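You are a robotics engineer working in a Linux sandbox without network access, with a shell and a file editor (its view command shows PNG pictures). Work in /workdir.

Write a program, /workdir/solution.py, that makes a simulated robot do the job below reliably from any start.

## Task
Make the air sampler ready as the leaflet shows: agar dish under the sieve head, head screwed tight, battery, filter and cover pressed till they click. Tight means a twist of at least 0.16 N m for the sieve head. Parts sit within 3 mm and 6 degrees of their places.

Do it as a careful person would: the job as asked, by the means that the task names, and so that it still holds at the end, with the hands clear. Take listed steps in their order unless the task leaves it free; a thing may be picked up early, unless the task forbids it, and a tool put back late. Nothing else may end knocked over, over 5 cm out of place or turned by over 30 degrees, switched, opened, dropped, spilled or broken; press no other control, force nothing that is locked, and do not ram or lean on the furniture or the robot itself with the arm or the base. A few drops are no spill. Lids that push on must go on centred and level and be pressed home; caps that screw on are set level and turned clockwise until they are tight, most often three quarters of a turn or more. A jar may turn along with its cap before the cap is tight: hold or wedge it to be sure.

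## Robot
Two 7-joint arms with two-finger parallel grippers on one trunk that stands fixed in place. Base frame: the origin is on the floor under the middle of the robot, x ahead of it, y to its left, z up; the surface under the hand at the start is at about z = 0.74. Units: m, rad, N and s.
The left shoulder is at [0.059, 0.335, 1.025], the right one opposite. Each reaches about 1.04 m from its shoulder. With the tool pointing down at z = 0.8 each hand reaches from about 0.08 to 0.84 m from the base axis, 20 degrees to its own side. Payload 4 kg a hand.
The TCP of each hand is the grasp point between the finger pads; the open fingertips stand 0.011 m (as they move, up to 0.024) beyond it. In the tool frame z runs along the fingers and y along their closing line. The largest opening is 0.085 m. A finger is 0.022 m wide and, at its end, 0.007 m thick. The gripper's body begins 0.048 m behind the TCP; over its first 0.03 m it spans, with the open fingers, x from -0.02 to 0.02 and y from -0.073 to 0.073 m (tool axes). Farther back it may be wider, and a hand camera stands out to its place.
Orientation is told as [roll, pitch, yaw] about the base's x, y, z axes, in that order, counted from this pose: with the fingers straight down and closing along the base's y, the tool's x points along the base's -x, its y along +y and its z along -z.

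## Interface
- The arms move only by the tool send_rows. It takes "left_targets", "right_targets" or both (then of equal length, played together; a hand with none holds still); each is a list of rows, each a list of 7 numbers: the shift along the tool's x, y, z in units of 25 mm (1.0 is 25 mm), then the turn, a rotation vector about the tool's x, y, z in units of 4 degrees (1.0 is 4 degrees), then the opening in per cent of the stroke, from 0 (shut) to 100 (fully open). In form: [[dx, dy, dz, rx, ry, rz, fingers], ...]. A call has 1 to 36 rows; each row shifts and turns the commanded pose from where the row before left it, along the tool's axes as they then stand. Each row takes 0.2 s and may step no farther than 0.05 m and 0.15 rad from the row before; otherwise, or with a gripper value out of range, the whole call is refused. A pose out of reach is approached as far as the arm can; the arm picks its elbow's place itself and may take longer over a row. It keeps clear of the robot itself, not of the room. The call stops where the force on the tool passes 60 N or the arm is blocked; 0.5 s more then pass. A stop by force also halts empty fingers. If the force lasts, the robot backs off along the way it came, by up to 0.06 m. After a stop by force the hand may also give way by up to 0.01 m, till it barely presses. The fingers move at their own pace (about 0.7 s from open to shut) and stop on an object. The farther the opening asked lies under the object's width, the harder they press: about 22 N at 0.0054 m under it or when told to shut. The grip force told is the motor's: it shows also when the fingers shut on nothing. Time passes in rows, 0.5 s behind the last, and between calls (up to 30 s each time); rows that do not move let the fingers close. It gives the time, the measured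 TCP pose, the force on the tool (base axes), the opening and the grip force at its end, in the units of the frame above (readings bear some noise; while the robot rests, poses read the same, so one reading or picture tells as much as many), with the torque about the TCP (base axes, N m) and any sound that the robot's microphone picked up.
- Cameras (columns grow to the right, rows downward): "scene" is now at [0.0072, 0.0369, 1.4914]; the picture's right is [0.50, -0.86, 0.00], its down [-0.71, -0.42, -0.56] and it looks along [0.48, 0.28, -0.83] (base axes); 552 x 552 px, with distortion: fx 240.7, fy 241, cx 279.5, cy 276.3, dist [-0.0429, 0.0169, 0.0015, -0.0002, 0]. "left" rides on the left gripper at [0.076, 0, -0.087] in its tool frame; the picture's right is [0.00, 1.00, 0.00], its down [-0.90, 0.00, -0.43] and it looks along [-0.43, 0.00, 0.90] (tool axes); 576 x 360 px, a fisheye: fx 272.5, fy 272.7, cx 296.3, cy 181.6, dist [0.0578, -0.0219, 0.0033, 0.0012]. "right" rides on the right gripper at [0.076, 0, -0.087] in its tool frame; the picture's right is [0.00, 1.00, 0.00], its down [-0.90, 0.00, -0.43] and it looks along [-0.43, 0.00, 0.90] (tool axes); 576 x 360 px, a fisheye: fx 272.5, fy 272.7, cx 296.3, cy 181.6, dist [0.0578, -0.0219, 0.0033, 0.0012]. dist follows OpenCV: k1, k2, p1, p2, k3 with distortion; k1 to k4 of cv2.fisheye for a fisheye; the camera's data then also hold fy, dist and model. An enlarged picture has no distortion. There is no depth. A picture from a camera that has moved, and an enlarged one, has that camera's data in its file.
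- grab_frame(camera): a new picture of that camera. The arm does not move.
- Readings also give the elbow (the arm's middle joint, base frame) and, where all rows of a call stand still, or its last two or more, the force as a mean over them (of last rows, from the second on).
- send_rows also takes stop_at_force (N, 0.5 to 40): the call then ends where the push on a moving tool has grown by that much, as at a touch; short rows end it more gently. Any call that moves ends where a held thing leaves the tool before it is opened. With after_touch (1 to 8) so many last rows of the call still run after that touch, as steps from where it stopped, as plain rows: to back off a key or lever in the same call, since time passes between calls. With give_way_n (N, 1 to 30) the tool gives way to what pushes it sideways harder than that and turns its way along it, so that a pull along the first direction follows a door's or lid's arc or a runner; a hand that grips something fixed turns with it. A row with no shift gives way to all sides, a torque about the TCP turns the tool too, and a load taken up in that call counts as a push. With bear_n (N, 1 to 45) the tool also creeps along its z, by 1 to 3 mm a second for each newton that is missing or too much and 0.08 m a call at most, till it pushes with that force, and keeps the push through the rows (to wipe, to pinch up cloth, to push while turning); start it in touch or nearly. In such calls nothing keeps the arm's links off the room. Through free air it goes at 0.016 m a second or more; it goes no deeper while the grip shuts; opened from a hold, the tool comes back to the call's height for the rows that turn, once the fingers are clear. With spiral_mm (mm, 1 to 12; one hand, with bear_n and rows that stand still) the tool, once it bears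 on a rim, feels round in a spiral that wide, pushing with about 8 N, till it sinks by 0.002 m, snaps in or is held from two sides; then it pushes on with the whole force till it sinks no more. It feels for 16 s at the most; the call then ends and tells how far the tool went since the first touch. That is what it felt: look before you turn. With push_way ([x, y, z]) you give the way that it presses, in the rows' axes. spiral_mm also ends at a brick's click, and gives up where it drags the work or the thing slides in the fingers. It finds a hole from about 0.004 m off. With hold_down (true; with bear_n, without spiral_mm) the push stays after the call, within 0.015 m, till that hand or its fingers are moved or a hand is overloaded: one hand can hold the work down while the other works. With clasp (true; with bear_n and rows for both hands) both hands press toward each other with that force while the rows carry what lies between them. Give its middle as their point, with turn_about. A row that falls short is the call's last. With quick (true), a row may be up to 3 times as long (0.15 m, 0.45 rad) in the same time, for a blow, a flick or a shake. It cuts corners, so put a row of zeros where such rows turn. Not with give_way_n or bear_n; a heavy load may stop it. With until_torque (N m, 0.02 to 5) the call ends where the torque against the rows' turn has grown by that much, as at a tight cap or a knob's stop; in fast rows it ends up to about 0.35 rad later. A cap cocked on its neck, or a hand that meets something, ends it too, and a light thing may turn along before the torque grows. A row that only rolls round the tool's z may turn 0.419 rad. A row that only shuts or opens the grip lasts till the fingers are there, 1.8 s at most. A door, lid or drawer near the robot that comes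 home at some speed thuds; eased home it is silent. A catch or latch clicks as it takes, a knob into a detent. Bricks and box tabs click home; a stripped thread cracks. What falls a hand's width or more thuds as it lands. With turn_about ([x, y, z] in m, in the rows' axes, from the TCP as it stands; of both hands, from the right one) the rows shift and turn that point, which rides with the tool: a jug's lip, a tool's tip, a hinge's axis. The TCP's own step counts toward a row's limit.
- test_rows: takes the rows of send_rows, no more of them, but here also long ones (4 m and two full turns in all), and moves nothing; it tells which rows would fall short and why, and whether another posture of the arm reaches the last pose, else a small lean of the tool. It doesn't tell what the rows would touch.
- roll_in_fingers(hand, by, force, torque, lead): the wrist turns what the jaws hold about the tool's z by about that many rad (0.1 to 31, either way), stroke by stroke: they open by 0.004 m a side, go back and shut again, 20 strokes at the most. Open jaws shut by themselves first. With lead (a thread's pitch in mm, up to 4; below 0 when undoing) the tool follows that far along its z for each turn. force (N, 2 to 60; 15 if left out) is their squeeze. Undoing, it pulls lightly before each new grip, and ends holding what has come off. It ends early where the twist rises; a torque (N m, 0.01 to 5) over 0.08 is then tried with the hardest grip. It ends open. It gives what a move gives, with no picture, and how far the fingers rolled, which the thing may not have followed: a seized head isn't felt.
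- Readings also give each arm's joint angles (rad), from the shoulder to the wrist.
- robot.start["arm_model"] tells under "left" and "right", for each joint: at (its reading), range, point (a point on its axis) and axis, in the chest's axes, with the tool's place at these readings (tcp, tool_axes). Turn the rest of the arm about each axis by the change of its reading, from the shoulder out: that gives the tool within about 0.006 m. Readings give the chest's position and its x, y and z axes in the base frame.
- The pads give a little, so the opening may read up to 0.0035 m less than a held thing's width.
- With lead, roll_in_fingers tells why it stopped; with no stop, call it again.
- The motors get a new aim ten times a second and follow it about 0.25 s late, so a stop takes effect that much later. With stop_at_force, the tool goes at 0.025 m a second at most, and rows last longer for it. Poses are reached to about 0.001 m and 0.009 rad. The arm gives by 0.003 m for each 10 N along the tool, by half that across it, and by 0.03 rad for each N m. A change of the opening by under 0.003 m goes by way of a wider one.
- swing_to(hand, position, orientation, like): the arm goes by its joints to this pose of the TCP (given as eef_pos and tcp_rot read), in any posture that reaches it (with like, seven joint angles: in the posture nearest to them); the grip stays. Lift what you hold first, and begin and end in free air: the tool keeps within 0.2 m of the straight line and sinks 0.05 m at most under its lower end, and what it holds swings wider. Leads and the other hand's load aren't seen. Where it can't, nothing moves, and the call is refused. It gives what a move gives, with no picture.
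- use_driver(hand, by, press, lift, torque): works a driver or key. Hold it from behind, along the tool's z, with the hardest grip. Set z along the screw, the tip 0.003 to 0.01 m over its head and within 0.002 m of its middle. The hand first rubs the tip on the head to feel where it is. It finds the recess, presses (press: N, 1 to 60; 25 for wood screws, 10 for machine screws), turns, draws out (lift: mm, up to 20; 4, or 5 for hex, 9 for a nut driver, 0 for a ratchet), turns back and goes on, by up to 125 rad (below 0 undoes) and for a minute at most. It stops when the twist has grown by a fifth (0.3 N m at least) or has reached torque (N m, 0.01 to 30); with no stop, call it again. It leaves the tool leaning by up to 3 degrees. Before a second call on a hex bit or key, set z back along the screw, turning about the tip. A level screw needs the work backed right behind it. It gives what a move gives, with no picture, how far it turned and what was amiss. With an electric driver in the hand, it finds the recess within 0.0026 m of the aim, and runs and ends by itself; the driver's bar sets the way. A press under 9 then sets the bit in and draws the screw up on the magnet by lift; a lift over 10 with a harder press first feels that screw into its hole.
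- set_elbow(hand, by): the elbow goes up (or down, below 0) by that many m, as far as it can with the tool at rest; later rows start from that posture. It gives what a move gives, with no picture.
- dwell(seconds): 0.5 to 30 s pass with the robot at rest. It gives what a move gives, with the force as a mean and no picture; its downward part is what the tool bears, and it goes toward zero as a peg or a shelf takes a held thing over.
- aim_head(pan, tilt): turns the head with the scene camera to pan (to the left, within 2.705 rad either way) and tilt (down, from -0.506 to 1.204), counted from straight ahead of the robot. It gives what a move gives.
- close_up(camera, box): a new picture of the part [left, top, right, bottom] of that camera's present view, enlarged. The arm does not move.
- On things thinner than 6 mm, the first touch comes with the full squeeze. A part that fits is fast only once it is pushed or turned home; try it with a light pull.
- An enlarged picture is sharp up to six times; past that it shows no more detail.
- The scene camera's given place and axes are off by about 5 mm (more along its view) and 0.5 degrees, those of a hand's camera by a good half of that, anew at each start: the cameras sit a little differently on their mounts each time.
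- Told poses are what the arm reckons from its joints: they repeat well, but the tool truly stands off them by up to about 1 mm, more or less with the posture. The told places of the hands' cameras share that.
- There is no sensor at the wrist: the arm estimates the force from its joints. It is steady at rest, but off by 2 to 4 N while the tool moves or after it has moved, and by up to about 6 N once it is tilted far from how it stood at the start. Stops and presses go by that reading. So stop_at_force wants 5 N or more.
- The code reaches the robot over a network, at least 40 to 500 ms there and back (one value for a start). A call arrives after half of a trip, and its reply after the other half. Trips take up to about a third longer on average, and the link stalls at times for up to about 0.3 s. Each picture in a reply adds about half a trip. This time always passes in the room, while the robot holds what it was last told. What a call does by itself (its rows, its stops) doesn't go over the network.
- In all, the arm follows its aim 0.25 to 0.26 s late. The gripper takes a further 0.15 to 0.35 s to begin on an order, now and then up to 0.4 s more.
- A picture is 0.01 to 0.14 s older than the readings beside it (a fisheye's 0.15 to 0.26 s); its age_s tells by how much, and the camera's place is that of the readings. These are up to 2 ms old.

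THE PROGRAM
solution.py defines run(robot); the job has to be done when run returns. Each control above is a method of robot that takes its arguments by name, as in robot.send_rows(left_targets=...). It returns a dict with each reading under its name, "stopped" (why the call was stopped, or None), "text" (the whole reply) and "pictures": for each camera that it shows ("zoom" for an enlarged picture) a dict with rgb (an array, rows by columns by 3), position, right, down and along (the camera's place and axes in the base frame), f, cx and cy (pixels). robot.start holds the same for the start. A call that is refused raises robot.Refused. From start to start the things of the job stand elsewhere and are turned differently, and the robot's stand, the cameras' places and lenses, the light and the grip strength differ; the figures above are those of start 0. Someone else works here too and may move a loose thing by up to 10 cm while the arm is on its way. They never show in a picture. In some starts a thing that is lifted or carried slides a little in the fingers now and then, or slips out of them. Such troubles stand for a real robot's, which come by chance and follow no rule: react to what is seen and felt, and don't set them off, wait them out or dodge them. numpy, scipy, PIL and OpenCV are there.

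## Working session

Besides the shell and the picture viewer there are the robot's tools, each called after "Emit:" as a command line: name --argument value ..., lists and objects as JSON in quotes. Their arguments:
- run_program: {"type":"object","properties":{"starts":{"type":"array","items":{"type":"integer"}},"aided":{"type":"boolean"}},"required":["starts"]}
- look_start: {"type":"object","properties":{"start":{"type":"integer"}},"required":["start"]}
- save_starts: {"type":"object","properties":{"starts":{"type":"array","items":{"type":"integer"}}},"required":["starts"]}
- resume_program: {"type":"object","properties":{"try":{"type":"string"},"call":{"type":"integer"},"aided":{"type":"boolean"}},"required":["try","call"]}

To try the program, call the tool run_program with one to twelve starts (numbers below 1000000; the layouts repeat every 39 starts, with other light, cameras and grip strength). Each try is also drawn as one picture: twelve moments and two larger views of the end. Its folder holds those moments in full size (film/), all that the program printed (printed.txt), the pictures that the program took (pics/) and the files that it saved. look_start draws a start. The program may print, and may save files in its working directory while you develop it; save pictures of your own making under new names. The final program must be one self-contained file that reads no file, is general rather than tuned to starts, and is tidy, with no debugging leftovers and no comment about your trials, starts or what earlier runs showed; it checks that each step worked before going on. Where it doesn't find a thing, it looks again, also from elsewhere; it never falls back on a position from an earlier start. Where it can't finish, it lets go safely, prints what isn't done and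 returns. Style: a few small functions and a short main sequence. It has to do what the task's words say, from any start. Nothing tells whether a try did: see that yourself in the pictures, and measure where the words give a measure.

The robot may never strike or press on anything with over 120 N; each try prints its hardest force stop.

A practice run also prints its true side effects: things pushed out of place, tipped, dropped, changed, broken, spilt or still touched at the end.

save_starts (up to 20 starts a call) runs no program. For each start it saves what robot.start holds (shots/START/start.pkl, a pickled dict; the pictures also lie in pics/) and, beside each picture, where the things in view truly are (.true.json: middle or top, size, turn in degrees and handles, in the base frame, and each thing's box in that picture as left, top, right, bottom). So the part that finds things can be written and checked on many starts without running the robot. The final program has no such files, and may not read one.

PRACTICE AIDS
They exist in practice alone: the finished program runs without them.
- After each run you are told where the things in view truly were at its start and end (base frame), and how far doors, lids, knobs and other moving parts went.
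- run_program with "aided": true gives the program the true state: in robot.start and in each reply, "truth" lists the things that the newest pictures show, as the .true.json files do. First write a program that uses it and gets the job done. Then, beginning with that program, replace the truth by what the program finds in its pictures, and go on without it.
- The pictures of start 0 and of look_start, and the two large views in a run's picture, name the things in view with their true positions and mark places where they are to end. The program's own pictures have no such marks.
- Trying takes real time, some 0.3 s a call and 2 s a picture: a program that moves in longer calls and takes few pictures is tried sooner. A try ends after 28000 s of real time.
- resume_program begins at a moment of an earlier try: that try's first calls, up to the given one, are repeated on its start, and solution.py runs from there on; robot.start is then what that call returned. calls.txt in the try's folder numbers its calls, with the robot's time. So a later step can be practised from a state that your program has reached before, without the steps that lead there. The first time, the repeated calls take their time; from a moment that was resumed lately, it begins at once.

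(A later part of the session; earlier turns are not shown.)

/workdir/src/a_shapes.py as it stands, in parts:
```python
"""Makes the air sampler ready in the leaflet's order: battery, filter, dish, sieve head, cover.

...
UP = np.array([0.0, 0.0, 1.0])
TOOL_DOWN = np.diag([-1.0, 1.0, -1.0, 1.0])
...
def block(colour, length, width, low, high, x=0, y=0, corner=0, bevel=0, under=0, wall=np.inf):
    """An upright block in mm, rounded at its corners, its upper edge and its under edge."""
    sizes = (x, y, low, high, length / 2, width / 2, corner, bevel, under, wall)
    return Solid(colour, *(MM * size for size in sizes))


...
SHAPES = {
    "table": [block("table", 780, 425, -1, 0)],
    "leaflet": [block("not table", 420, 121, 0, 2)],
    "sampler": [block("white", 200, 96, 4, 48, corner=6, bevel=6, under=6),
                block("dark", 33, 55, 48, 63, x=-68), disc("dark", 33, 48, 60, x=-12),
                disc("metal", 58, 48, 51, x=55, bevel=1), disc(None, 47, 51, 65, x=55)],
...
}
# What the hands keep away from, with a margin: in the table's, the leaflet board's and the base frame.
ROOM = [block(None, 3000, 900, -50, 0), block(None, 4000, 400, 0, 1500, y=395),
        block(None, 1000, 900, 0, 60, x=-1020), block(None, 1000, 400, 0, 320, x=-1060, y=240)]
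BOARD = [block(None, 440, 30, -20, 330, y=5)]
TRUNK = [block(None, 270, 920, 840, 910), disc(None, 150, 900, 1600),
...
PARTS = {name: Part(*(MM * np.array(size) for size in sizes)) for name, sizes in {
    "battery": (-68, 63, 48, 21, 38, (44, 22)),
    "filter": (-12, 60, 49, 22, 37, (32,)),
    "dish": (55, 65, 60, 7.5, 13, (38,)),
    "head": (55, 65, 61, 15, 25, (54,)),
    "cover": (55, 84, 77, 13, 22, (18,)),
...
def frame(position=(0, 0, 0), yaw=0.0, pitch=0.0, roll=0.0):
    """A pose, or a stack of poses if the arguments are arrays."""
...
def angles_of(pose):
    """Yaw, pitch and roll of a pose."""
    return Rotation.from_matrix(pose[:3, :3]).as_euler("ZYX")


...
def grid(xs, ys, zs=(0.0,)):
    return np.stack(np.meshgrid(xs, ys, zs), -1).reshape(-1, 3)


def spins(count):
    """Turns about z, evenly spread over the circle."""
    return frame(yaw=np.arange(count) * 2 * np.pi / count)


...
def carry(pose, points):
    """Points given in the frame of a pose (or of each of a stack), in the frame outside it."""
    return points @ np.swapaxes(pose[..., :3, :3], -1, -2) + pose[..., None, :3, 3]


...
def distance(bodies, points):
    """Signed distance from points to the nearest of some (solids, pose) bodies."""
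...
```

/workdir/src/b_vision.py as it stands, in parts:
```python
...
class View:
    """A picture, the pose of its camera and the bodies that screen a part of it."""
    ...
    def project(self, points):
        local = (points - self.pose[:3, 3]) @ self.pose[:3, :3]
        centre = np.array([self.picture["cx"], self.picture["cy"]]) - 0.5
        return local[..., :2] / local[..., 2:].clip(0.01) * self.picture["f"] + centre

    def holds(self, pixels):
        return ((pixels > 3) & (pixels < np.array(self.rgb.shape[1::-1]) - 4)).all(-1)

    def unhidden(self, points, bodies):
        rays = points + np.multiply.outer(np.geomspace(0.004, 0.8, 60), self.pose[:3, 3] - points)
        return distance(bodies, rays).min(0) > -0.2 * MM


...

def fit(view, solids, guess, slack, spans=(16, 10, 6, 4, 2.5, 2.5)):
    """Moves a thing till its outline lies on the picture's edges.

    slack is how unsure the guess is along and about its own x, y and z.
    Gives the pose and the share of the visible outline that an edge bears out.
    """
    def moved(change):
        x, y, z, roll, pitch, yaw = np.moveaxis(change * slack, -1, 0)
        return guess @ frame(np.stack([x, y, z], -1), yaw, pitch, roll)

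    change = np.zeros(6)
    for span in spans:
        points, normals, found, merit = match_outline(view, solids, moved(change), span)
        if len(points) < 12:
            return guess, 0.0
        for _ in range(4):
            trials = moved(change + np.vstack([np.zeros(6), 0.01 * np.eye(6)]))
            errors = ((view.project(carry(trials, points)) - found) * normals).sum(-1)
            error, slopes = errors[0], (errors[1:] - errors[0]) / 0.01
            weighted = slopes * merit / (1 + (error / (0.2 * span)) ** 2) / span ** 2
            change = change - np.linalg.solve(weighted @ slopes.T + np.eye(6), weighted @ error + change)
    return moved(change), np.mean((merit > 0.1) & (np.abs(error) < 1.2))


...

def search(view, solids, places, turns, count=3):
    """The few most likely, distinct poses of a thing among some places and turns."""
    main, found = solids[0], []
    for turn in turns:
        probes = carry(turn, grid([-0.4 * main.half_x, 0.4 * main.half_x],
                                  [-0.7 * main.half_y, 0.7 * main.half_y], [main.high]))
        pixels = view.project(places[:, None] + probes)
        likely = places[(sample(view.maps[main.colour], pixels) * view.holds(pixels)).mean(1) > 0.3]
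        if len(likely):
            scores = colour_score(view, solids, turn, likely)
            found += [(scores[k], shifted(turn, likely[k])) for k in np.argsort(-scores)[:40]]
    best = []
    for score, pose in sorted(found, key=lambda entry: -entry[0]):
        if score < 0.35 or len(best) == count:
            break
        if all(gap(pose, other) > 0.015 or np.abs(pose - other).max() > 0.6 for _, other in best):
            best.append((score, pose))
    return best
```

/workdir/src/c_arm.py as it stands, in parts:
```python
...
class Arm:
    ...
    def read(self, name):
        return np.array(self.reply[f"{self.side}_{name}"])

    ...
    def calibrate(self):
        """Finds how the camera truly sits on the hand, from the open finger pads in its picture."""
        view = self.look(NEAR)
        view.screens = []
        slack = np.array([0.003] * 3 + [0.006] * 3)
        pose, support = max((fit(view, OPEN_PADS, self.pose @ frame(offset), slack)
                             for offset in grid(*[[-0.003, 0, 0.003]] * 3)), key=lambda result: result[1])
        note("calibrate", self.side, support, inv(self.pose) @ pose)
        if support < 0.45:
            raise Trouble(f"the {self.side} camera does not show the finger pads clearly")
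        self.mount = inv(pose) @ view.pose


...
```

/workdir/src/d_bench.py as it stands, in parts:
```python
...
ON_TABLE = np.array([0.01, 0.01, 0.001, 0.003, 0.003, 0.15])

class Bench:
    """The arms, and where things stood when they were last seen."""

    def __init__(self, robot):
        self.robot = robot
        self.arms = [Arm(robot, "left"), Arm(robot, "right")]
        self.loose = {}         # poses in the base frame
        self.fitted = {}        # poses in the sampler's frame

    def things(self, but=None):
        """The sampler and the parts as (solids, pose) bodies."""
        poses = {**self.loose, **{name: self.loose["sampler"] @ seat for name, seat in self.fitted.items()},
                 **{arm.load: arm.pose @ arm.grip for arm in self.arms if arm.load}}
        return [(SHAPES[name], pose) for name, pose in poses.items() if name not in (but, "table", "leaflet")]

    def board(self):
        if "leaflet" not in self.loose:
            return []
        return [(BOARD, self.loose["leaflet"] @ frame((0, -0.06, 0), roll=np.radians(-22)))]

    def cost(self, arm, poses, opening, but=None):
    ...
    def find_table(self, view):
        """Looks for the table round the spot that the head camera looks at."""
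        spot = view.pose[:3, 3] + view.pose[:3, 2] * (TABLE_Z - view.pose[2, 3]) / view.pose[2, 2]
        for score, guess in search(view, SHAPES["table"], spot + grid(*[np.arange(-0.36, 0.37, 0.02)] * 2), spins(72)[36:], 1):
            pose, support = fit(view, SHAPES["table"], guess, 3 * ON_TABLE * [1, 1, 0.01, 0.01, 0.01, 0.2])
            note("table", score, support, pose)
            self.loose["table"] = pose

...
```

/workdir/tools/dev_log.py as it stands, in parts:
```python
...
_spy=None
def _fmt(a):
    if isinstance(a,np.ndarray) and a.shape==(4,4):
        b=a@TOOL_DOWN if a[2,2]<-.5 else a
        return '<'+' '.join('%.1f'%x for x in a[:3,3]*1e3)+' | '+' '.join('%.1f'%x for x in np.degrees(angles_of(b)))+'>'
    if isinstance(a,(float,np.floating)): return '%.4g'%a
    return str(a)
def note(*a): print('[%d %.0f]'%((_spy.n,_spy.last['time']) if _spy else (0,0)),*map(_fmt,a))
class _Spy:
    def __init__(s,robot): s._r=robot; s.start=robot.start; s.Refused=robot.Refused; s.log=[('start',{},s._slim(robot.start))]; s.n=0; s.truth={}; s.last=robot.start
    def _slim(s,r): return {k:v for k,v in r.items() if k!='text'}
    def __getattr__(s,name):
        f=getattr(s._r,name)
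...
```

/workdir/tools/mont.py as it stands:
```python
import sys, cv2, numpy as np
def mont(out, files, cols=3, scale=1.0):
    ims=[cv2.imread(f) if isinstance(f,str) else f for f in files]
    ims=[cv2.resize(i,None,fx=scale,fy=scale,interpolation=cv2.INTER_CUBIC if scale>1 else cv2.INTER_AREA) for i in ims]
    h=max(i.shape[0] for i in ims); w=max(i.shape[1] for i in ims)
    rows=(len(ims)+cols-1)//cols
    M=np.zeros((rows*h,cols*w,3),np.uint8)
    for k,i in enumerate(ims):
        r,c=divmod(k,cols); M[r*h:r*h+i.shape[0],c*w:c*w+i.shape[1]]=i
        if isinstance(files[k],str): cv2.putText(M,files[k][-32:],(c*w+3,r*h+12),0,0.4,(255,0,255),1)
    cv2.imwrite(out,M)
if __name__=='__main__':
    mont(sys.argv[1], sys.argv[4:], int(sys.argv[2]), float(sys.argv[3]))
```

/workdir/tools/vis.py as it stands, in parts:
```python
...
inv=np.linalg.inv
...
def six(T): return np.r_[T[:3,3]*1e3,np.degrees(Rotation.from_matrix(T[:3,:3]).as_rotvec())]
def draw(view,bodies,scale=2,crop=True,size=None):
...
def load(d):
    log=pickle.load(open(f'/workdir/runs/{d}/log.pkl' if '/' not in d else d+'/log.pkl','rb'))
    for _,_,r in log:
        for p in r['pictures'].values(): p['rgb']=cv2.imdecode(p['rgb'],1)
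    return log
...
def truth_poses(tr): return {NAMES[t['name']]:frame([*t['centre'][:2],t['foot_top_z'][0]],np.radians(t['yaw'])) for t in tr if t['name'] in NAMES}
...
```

View /workdir/tmp/a.png

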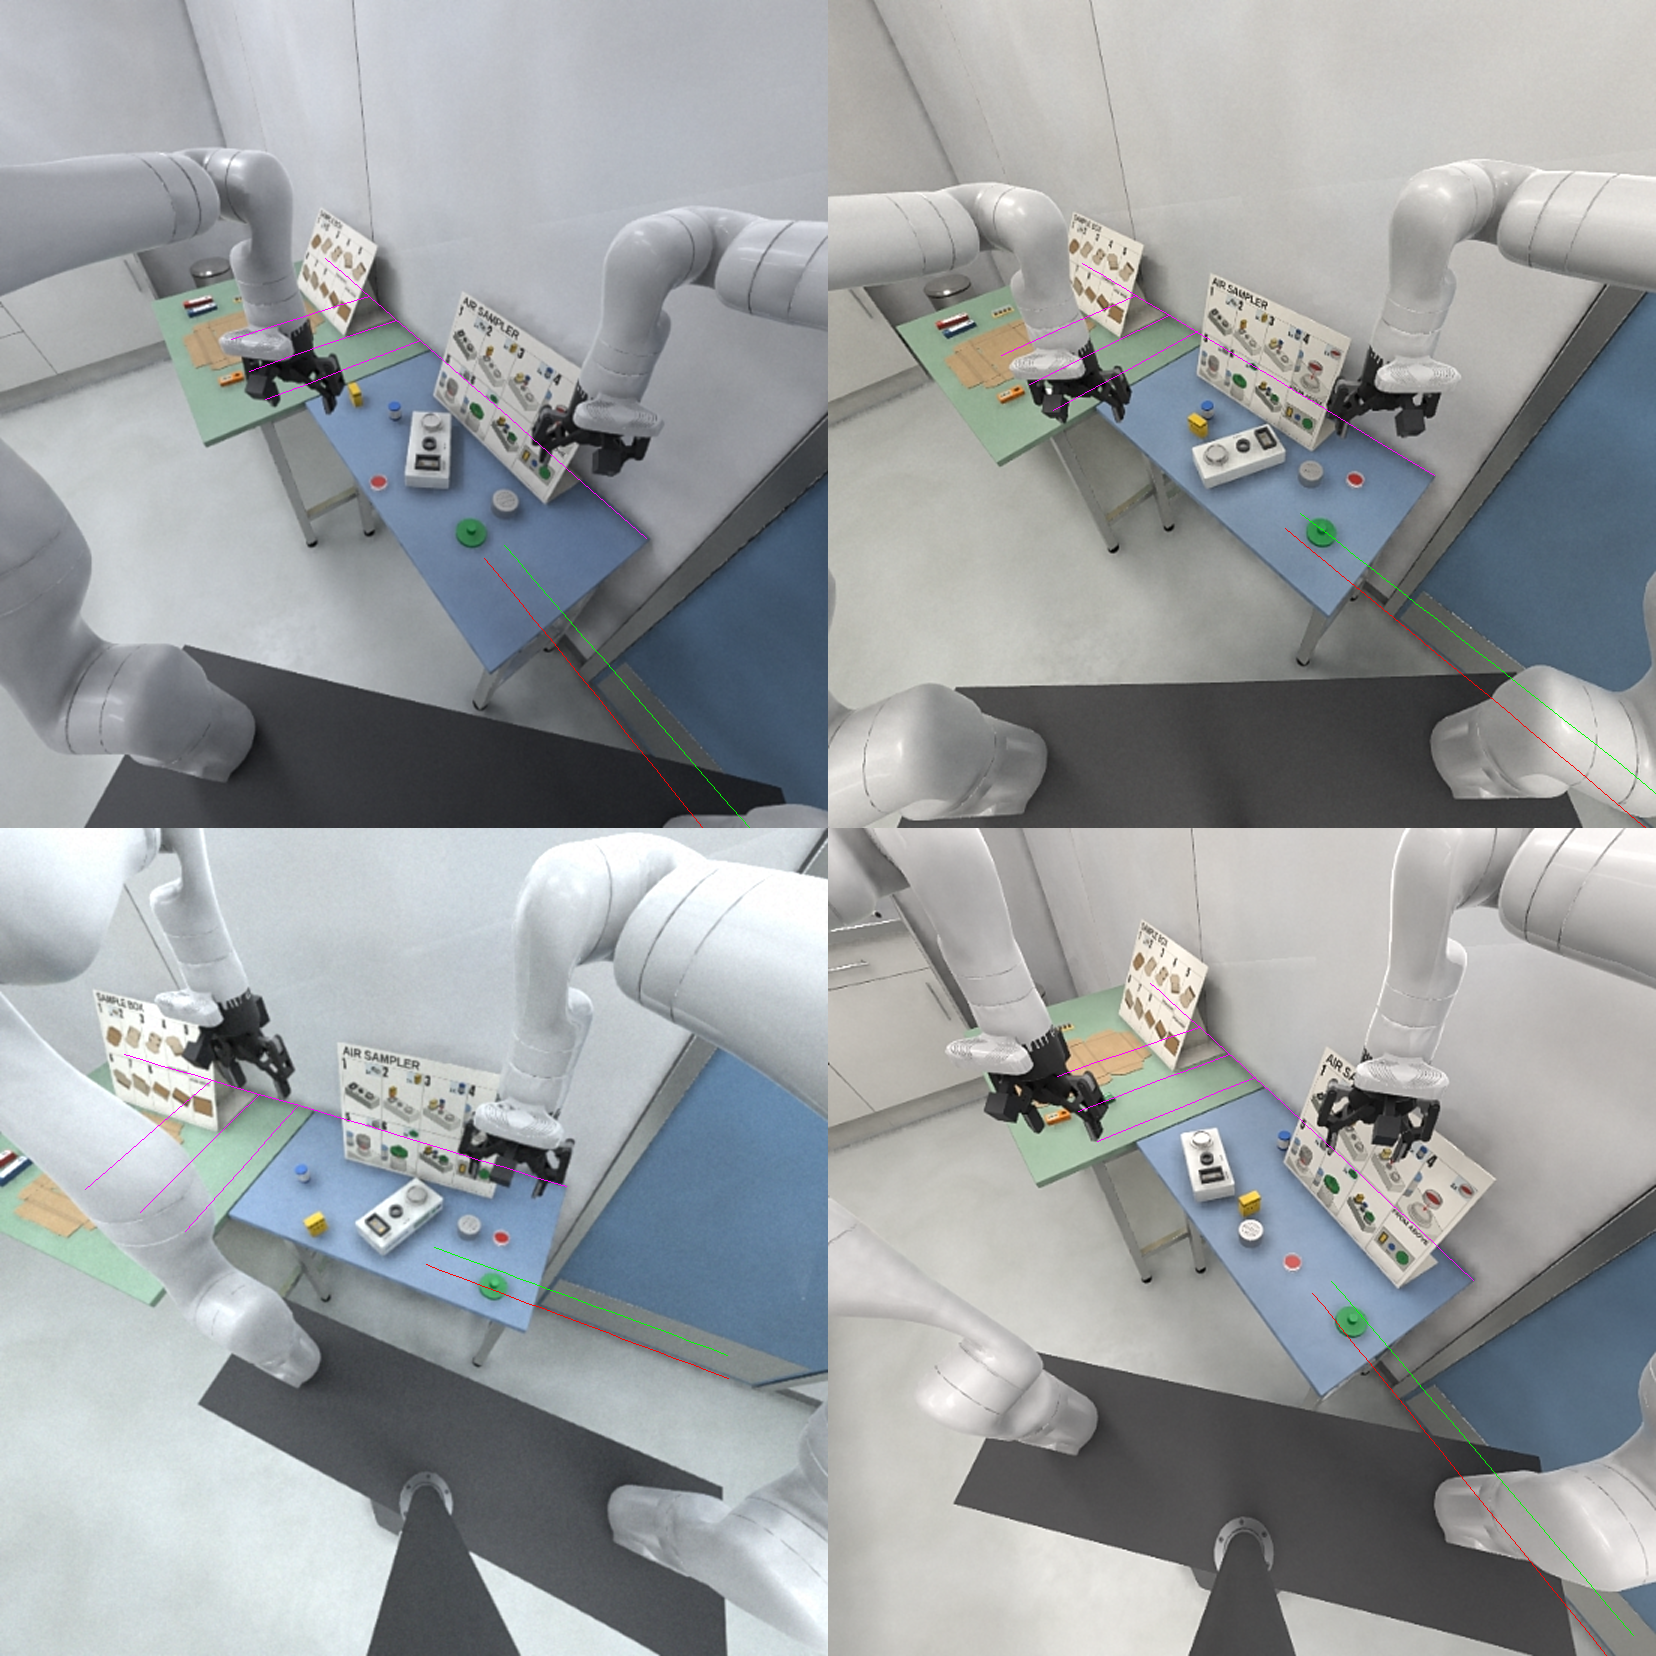

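```bash
cd /workdir && rm tmp/a.png; python3 tools/mont.py tmp/a.png 3 0.85 $(for i in 1 6 9 10 11 19; do echo runs/008_start$i/pics/009_zoom.png; done)
```

```text
[ WARN:0@0.017] global loadsave.cpp:275 findDecoder imread_('runs/008_start6/pics/009_zoom.png'): can't open/read file: check file path/integrity
[ WARN:0@0.017] global loadsave.cpp:275 findDecoder imread_('runs/008_start9/pics/009_zoom.png'): can't open/read file: check file path/integrity
[ WARN:0@0.017] global loadsave.cpp:275 findDecoder imread_('runs/008_start10/pics/009_zoom.png'): can't open/read file: check file path/integrity
[ WARN:0@0.026] global loadsave.cpp:275 findDecoder imread_('runs/008_start19/pics/009_zoom.png'): can't open/read file: check file path/integrity
Traceback (most recent call last):
  File "/workdir/tools/mont.py", line 13, in <module>
    mont(sys.argv[1], sys.argv[4:], int(sys.argv[2]), float(sys.argv[3]))
    ~~~~^^^^^^^^^^^^^^^^^^^^^^^^^^^^^^^^^^^^^^^^^^^^^^^^^^^^^^^^^^^^^^^^^
  File "/workdir/tools/mont.py", line 4, in mont
    ims=[cv2.resize(i,None,fx=scale,fy=scale,interpolation=cv2.INTER_CUBIC if scale>1 else cv2.INTER_AREA) for i in ims]
         ~~~~~~~~~~^^^^^^^^^^^^^^^^^^^^^^^^^^^^^^^^^^^^^^^^^^^^^^^^^^^^^^^^^^^^^^^^^^^^^^^^^^^^^^^^^^^^^^^
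cv2.error: OpenCV(4.12.0) /io/opencv/modules/imgproc/src/resize.cpp:4208: error: (-215:Assertion failed) !ssize.empty() in function 'resize'
```

View /workdir/tmp/a.png

```text
The path /workdir/tmp/a.png does not exist. Please provide a valid path.
```

```bash
cd /workdir && python3 tools/mont.py tmp/a.png 3 0.85 $(for i in 1 6 9 10 11 19; do ls runs/008_start$i/pics/*_zoom.png | head -1; done)
```

```text
(no output)
```

View /workdir/tmp/a.png

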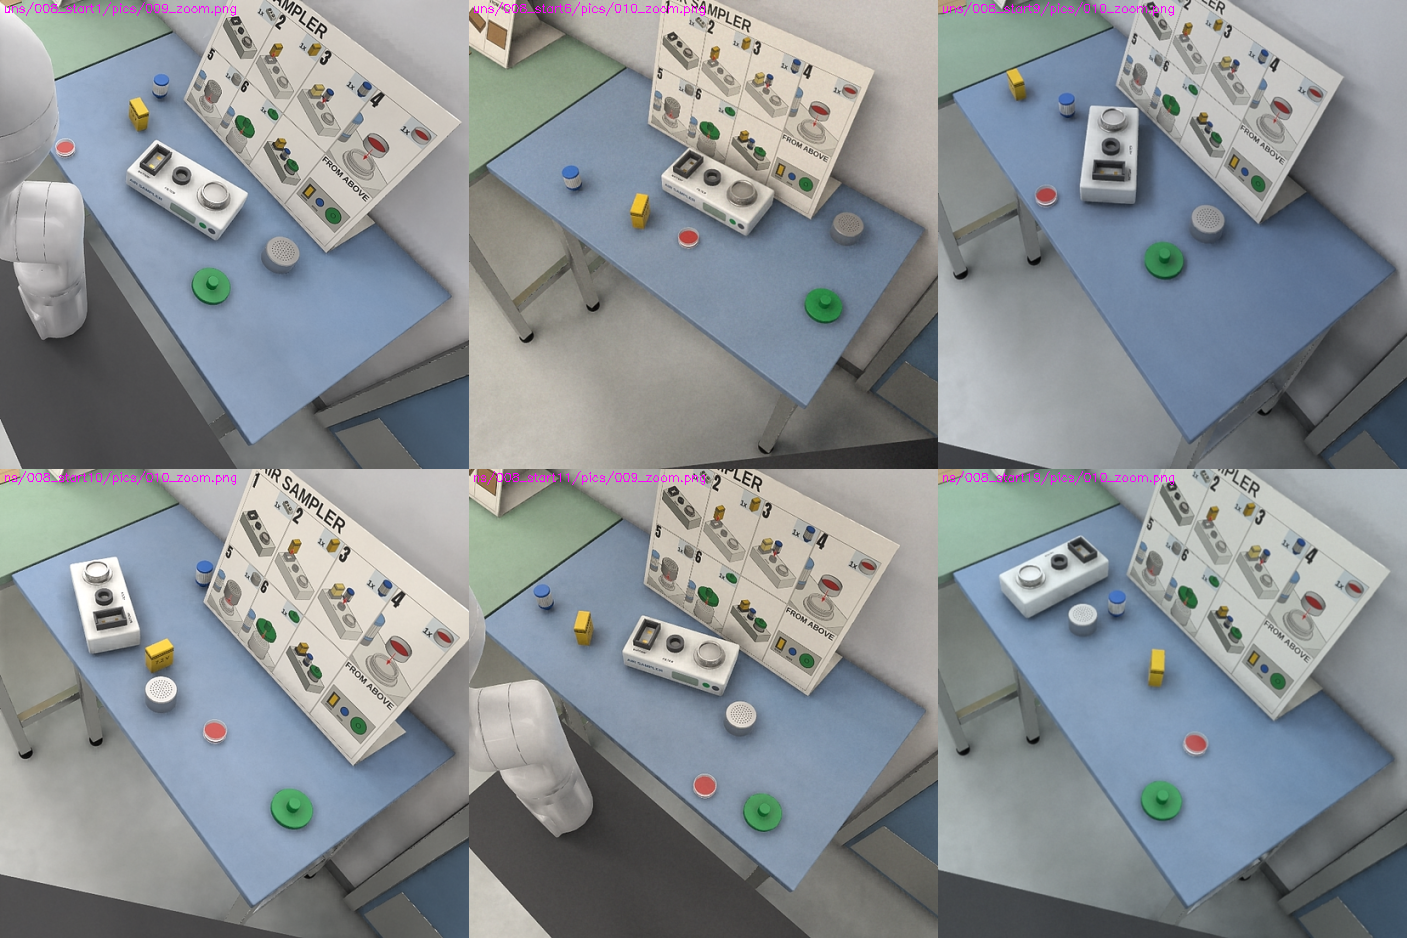

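```bash
cd /workdir && python3 - <<'E'
s=open('src/a_shapes.py').read()
s=s.replace('"leaflet": [block("not table", 420, 121, 0, 2)],','"leaflet": [block("not table", 420, 318, -3, 0, y=159)],')
s=s.replace('BOARD = [block(None, 440, 30, -20, 330, y=5)]','BOARD = [block(None, 440, 350, -20, 10, y=159)]')
s=s.replace("the leaflet board's","the leaflet's")
open('src/a_shapes.py','w').write(s)
s=open('src/b_vision.py').read()
s=s.replace('''def fit(view, solids, guess, slack, spans=(16, 10, 6, 4, 2.5, 2.5)):''','''def fit(view, solids, guess, slack, axes=None, spans=(16, 10, 6, 4, 2.5, 2.5)):''')
s=s.replace('''    slack is how unsure the guess is along and about its own x, y and z.''','''    slack is how unsure the guess is along and about the x, y and z of a frame (a level one by default).''')
s=s.replace('''        return guess @ frame(np.stack([x, y, z], -1), yaw, pitch, roll)

''','''        return axes @ frame(np.stack([x, y, z], -1), yaw, pitch, roll) @ inv(axes) @ guess

    axes = frame(guess[:3, 3]) if axes is None else axes
''')
open('src/b_vision.py','w').write(s)
s=open('src/c_arm.py').read()
s=s.replace("for offset in grid(*[[-0.003, 0, 0.003]] * 3)), key=lambda result: result[1])","for offset in grid(np.linspace(-0.012, 0.012, 7), np.linspace(-0.008, 0.008, 5))),\n                            key=lambda result: result[1])")
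open('src/c_arm.py','w').write(s)
s=open('src/d_bench.py').read()
s=s.replace('''        if "leaflet" not in self.loose:
            return []
        return [(BOARD, self.loose["leaflet"] @ frame((0, -0.06, 0), roll=np.radians(-22)))]
''','''        return [(BOARD, self.loose["leaflet"])] if "leaflet" in self.loose else []
''')
s+='''
    def find_leaflet(self, view):
        table = self.loose["table"]
        turns = frame(yaw=angles_of(table)[0] + np.linspace(-0.3, 0.3, 13), roll=np.radians(68))
        places = carry(table, grid(np.arange(-0.22, 0.22, 0.008), np.arange(0, 0.16, 0.008)))
        for score, guess in search(view, SHAPES["leaflet"], places, turns, 1):
            pose, support = fit(view, SHAPES["leaflet"], guess, ON_TABLE)
            note("leaflet", score, support, pose)
            self.loose["leaflet"] = pose

    def sightings(self, view, name):
        """Poses on the table at which a view shows a thing, each with how well it does."""
        solids, others = SHAPES[name], self.things(name)
        step = 0.008 if name == "sampler" else 0.004
        places = carry(self.loose["table"], grid(np.arange(-0.4, 0.4, step), np.arange(-0.22, 0.22, step)))
        places = places[view.holds(view.project(places + 0.02 * UP))]
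        screens = view.screens + self.board()
        found = []
        for score, guess in search(view, solids, places, RESTS[name], 3, screens, others):
            pose, support = fit(view, solids, guess, ON_TABLE, spans=(6, 4, 2.5, 2.5))
            found.append((score, support, pose))
        return found
'''
s=s.replace('''

class Bench:''','''
RESTS = {"sampler": spins(48), "battery": spins(24)[:12], "filter": spins(1), "dish": spins(1), "head": spins(1), "cover": spins(1)}


class Bench:''',1)
open('src/d_bench.py','w').write(s)
s=open('src/b_vision.py').read()
s=s.replace("def search(view, solids, places, turns, count=3):","def search(view, solids, places, turns, count=3, screens=(), others=()):")
s=s.replace('''        if len(likely):
''','''        middles = likely + carry(turn, np.array([[0, 0, main.high]]))
        likely = likely[view.unhidden(middles, screens) & (distance(others, likely + 0.01 * UP) > 0.006)]
        if len(likely):
''')
open('src/b_vision.py','w').write(s)
s=open('tools/vis.py').read()
s+='''
def _fmt(a):
    if isinstance(a,np.ndarray) and a.shape==(4,4):
        b=a@TOOL_DOWN if a[2,2]<-.5 else a
        return '<'+' '.join('%.1f'%x for x in a[:3,3]*1e3)+' | '+' '.join('%.1f'%x for x in np.degrees(angles_of(b)))+'>'
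    if isinstance(a,(float,np.floating)): return '%.3g'%a
    return str(a)
def note(*a): print(*map(_fmt,a))
class Fake:
    def __init__(s,start): s.start=start
'''
s=s.replace("for p in r['pictures'].values()","for p in r.get('pictures',{}).values()")
open('tools/vis.py','w').write(s)
E
cd tools; cat > t_over.py <<'E'
from vis import *
import time
ims=[]
for s in (1,6,8,9,10,11,13,19,4,14):
    log=load(f'008_start{s}'); b=Bench(Fake(log[0][2])); print('==',s)
    r=[r for n,k,r in log if n=='close_up'][0]; T=truth_poses(r['truth'])
    b.find_table(View(log[0][2]['pictures']['scene'])); v=View(r['pictures']['zoom'])
    b.find_table(v); b.find_leaflet(v)
    if 'leaflet' in T: note('   err',inv(T['leaflet']@frame((0,-.0605,0)))@b.loose['leaflet'])
    for n in ['sampler',*PARTS]:
        t0=time.time(); f=b.sightings(v,n)
        note('  ',n,*[x for sc,su,p in f for x in (sc,su,six(p@inv(T[n]))[5].round() if n in('sampler','battery') else '',(p-T[n])[:2,3]*1e3,'|')],time.time()-t0)
        if f: b.loose[n]=max(f,key=lambda e:e[0]+e[1])[2]
    ims.append(draw(v,[(SHAPES[n],p) for n,p in b.loose.items()],1,False))
mont('/workdir/tmp/a.png',ims[:6],3)
E
python3 t_over.py
```

```text
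== 1
table 0.698 0.634 <423.8 418.1 740.0 | -90.1 0.0 -0.0>
table 0.732 0.484 <418.1 412.1 740.0 | -90.3 -0.0 -0.0>
leaflet 0.781 0.342 <519.5 391.2 740.0 | -90.9 0.0 68.0>
   sampler 0.765 1 -0 [9.6  0.75] | 0.715 0.0383 -132 [-123.14 -387.11] | 0.674 0.0116 38 [-167.15 -369.51] | 1.81
   battery 0.565 0.971 2 [10.54  0.62] | 0.564 1 178 [10.51  0.41] | 0.532 0.265 143 [17.14 17.44] | 0.139
   filter 0.541 0.75  [10.    0.07] | 0.0195
   dish 0.853 0.718  [11.49 -1.31] | 0.0188
   head 0.991 0.603  [8.71 0.94] | 0.657 0.339  [ 92.87 -12.35] | 0.584 0.186  [ 208.37 -175.2 ] | 0.125
   cover 0.884 1  [10.18  1.21] | 0.0181
== 6
table 0.689 0.661 <640.5 -60.8 740.0 | -135.2 -0.0 -0.0>
table 0.813 0.668 <637.0 -58.5 740.0 | -134.8 -0.0 0.0>
leaflet 0.795 0.176 <563.2 -112.2 739.9 | -130.7 -0.0 68.0>
   sampler 0.544 0.0721 -134 [-434.56  -70.67] | 0.514 0.0139 -177 [-430.53  -62.97] | 0.513 0.0745 40 [-111.09 -293.53] | 0.98
   battery 0.635 0.973 1 [-14.38   6.94] | 0.565 0.27 17 [2.48 4.95] | 0.482 0.105 63 [-4.   7.3] | 0.137
   filter 0.555 0.8  [-15.15   7.07] | 0.0217
   dish 0.861 0.767  [-14.95   8.21] | 0.359 0.163  [-4.95  1.08] | 0.0251
   head 0.552 0.5  [109.48 315.26] | 0.546 0.125  [ -10.4 -131.3] | 0.537 0.444  [ 14.52 199.9 ] | 0.0636
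   cover 0.903 1  [-12.11   8.47] | 0.0174
== 8
table 0.768 0.614 <649.0 -69.9 740.0 | -135.2 -0.0 -0.0>
table 0.792 0.604 <645.1 -68.4 740.0 | -134.9 -0.0 0.0>
leaflet 0.721 0.325 <709.5 -141.0 740.0 | -134.6 0.0 68.0>
   sampler 0.661 0.914 -0 [-7.3  -2.43] | 0.644 0.442 -0 [-23.81  -6.04] | 0.577 0.194 -103 [-426.32 -144.29] | 1.37
   battery 0.731 1 -1 [-7.59 -4.61] | 0.622 0.622 -0 [ 5.97 -2.1 ] | 0.484 0.514 -0 [21.87  1.1 ] | 0.133
   filter 0.586 0.786  [-13.07  -4.65] | 0.0193
   dish 0.913 0.778  [-6.17 -3.  ] | 0.02
   head 0.905 0.6  [-6.39 -0.51] | 0.559 0.14  [ -15.55 -252.41] | 0.549 0.259  [ 29.69 -44.29] | 0.0711
   cover 0.879 1  [-3.31 -1.73] | 0.498 0.106  [-10.56   6.12] | 0.0225
== 9
table 0.764 0.674 <656.4 72.6 740.0 | -134.9 0.0 0.0>
table 0.761 0.644 <649.1 69.2 740.0 | -134.6 0.0 0.0>
leaflet 0.653 0.0376 <646.7 9.8 740.0 | -132.6 -0.0 68.0>
   sampler 0.688 0.96 0 [ 0.23 -1.52] | 0.593 0.0588 -98 [-103.7  -404.45] | 0.585 0.0592 104 [-430.68 -192.11] | 1.18
   battery 0.702 0.909 -3 [-0.88 -0.58] | 0.607 0.333 -24 [14.26  6.25] | 0.511 0.606 -8 [-14.68  -8.94] | 0.142
   filter 0.523 0.786  [ 0.04 -0.98] | 0.0183
   dish 0.862 0.614  [-1.25 -1.7 ] | 0.0179
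   head 0.951 0.532  [ 1.71 -2.58] | 0.57 0.172  [   3.88 -287.95] | 0.515 0.387  [-11.9    5.51] | 0.0729
   cover 0.903 0.958  [ 1.47 -2.64] | 0.467 0.0638  [14.71 -7.82] | 0.0224
== 10
table 0.707 0.756 <617.3 40.0 740.0 | -135.6 -0.0 0.0>
table 0.72 0.52 <615.1 41.8 740.0 | -135.1 0.0 -0.0>
leaflet 0.813 0.323 <582.8 -89.1 740.0 | -137.0 -0.0 68.0>
   err <8.0 1.3 0.0 | -0.0 -0.0 68.0>
   sampler 0.723 0.984 -0 [2.54 4.95] | 0.601 0.984 -0 [2.8  5.08] | 0.575 0.446 -0 [28.08 17.08] | 1.53
   battery 0.608 0.95 -6 [3.05 4.54] | 0.506 0.385 80 [19.81  1.25] | 0.487 0.4 123 [11.93  5.97] | 0.142
   filter 0.621 0.724  [1.8  4.38] | 0.0197
   dish 0.904 0.702  [1.5  4.16] | 0.0191
   head 0.962 0.593  [1.29 5.02] | 0.672 0.333  [ -46.5  -313.04] | 0.597 0.175  [   6.88 -469.23] | 0.0864
   cover 0.917 1  [1.09 4.77] | 0.475 0.686  [3.89 3.3 ] | 0.0232
== 11
table 0.679 0.497 <411.0 362.4 740.0 | -89.8 0.0 0.0>
table 0.741 0.46 <404.6 379.2 740.0 | -89.8 0.0 0.0>
leaflet 0.691 0.299 <512.3 364.4 740.0 | -89.9 0.0 68.0>
   sampler 0.665 0.645 -1 [ 1.14 10.87] | 0.569 0.0277 31 [-219.29 -392.6 ] | 0.534 0.0145 47 [-219.7  -374.95] | 1.46
   battery 0.615 1 -2 [ 0.99 15.48] | 0.552 0.2 25 [12.53 28.98] | 0.516 0.278 -125 [ 4.96 26.04] | 0.143
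   filter 0.548 0.75  [-0.43 18.45] | 0.0187
   dish 0.987 1  [-1.63  2.73] | 0.0192
   head 0.962 0.596  [1.86 4.11] | 0.63 0.37  [140.77 -36.43] | 0.562 0.444  [140.6  344.52] | 0.0909
   cover 0.928 0.761  [-0.95  1.45] | 0.0179
== 13
table 0.773 0.643 <619.4 27.7 740.0 | -135.7 -0.0 0.0>
table 0.778 0.516 <612.4 24.7 740.0 | -135.2 -0.0 0.0>
leaflet 0.662 0.0452 <627.3 -28.7 740.0 | -134.3 -0.0 68.0>
   sampler 0.64 0.989 -0 [ 0.36 -8.8 ] | 0.588 0.0702 -100 [-497.31 -215.53] | 0.586 0.444 -0 [-14.27 -19.29] | 1.22
   battery 0.594 0.641 167 [ 1.64 -9.01] | 0.522 0.27 -121 [ 19.8  -10.28] | 0.517 0.359 119 [10.51 -6.04] | 0.143
   filter 0.555 0.8  [-0.32 -9.11] | 0.0189
   dish 0.953 0.918  [ 0.53 -7.6 ] | 0.0183
   head 0.947 0.596  [ 0.61 -7.18] | 0.58 0.22  [   2.53 -408.32] | 0.0708
   cover 0.895 1  [ 1.56 -7.24] | 0.465 0.136  [-6.21  0.69] | 0.0226
== 19
table 0.772 0.708 <616.6 31.5 740.0 | -135.7 -0.0 0.0>
table 0.776 0.54 <610.6 27.8 740.0 | -135.2 0.0 -0.0>
leaflet 0.738 0.319 <660.4 -61.4 740.0 | -133.8 -0.0 68.0>
   sampler 0.636 0.99 -0 [-0.87 -7.69] | 0.609 0.0692 -37 [-572.56 -345.48] | 0.598 0.0581 152 [-578.94 -334.27] | 1.53
   battery 0.73 0.872 -4 [ 0.37 -6.96] | 0.679 0.487 -4 [11.87 -7.21] | 0.518 0.333 -4 [29.76 -6.22] | 0.135
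   filter 0.504 0.71  [-1.37 -6.73] | 0.0185
   dish 0.885 0.714  [-0.9  -4.78] | 0.018
   head 0.955 0.596  [-0.39 -6.46] | 0.666 0.311  [-123.96 -358.49] | 0.604 0.186  [-149.39 -539.98] | 0.0842
   cover 0.881 0.98  [ 0.61 -4.47] | 0.503 0.1  [-8.42  1.49] | 0.463 0.118  [ -9.47 -13.84] | 0.0271
== 4
table 0.687 0.704 <697.1 -27.9 740.0 | -135.5 0.0 -0.0>
table 0.754 0.54 <691.0 -26.6 740.0 | -135.2 0.0 0.0>
leaflet 0.7 0.342 <793.9 -28.9 740.0 | -134.8 0.0 68.0>
   sampler 0.623 0.995 -0 [4.42 4.96] | 0.533 0.152 -93 [-32.59  45.41] | 0.521 0.995 -0 [4.58 4.97] | 1.62
   battery 0.574 0.973 5 [5.87 3.97] | 0.532 0.474 -136 [8.7  3.94] | 0.522 0.278 -64 [22.69  9.37] | 0.153
   filter 0.53 0.793  [3.46 3.79] | 0.0295
   dish 0.896 0.739  [2.94 8.89] | 0.0189
   head 0.947 0.596  [4.25 6.84] | 0.604 0.365  [93.55 -1.59] | 0.588 0.386  [276.32 184.32] | 0.105
   cover 0.887 1  [6.06 7.6 ] | 0.484 0.102  [-4.93 15.85] | 0.454 0.184  [0.16 3.37] | 0.0269
== 14
table 0.775 0.556 <398.8 316.8 740.0 | -90.8 -0.0 -0.0>
table 0.779 0.608 <396.7 314.4 740.0 | -90.3 -0.0 -0.0>
leaflet 0.837 0.388 <479.5 322.8 740.1 | -90.6 0.0 68.0>
   sampler 0.709 0.976 -0 [-12.34  -2.37] | 0.697 0.0307 62 [-144.46 -482.24] | 0.69 0.0564 -142 [-143.74 -486.07] | 1.57
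   battery 0.653 0.943 -3 [-10.56  -3.99] | 0.606 0.235 -23 [-7.86  9.49] | 0.6 0.971 -179 [-10.52  -3.14] | 0.146
   filter 0.45 0.731  [-13.48  -6.71] | 0.019
   dish 0.891 0.957  [-14.15   0.62] | 0.0193
   head 0.931 0.603  [-13.65  -0.45] | 0.639 0.382  [139.56 -92.9 ] | 0.576 0.34  [144.35 184.83] | 0.113
   cover 0.868 1  [-15.65   1.11] | 0.464 0.595  [-10.38   2.13] | 0.0232
```

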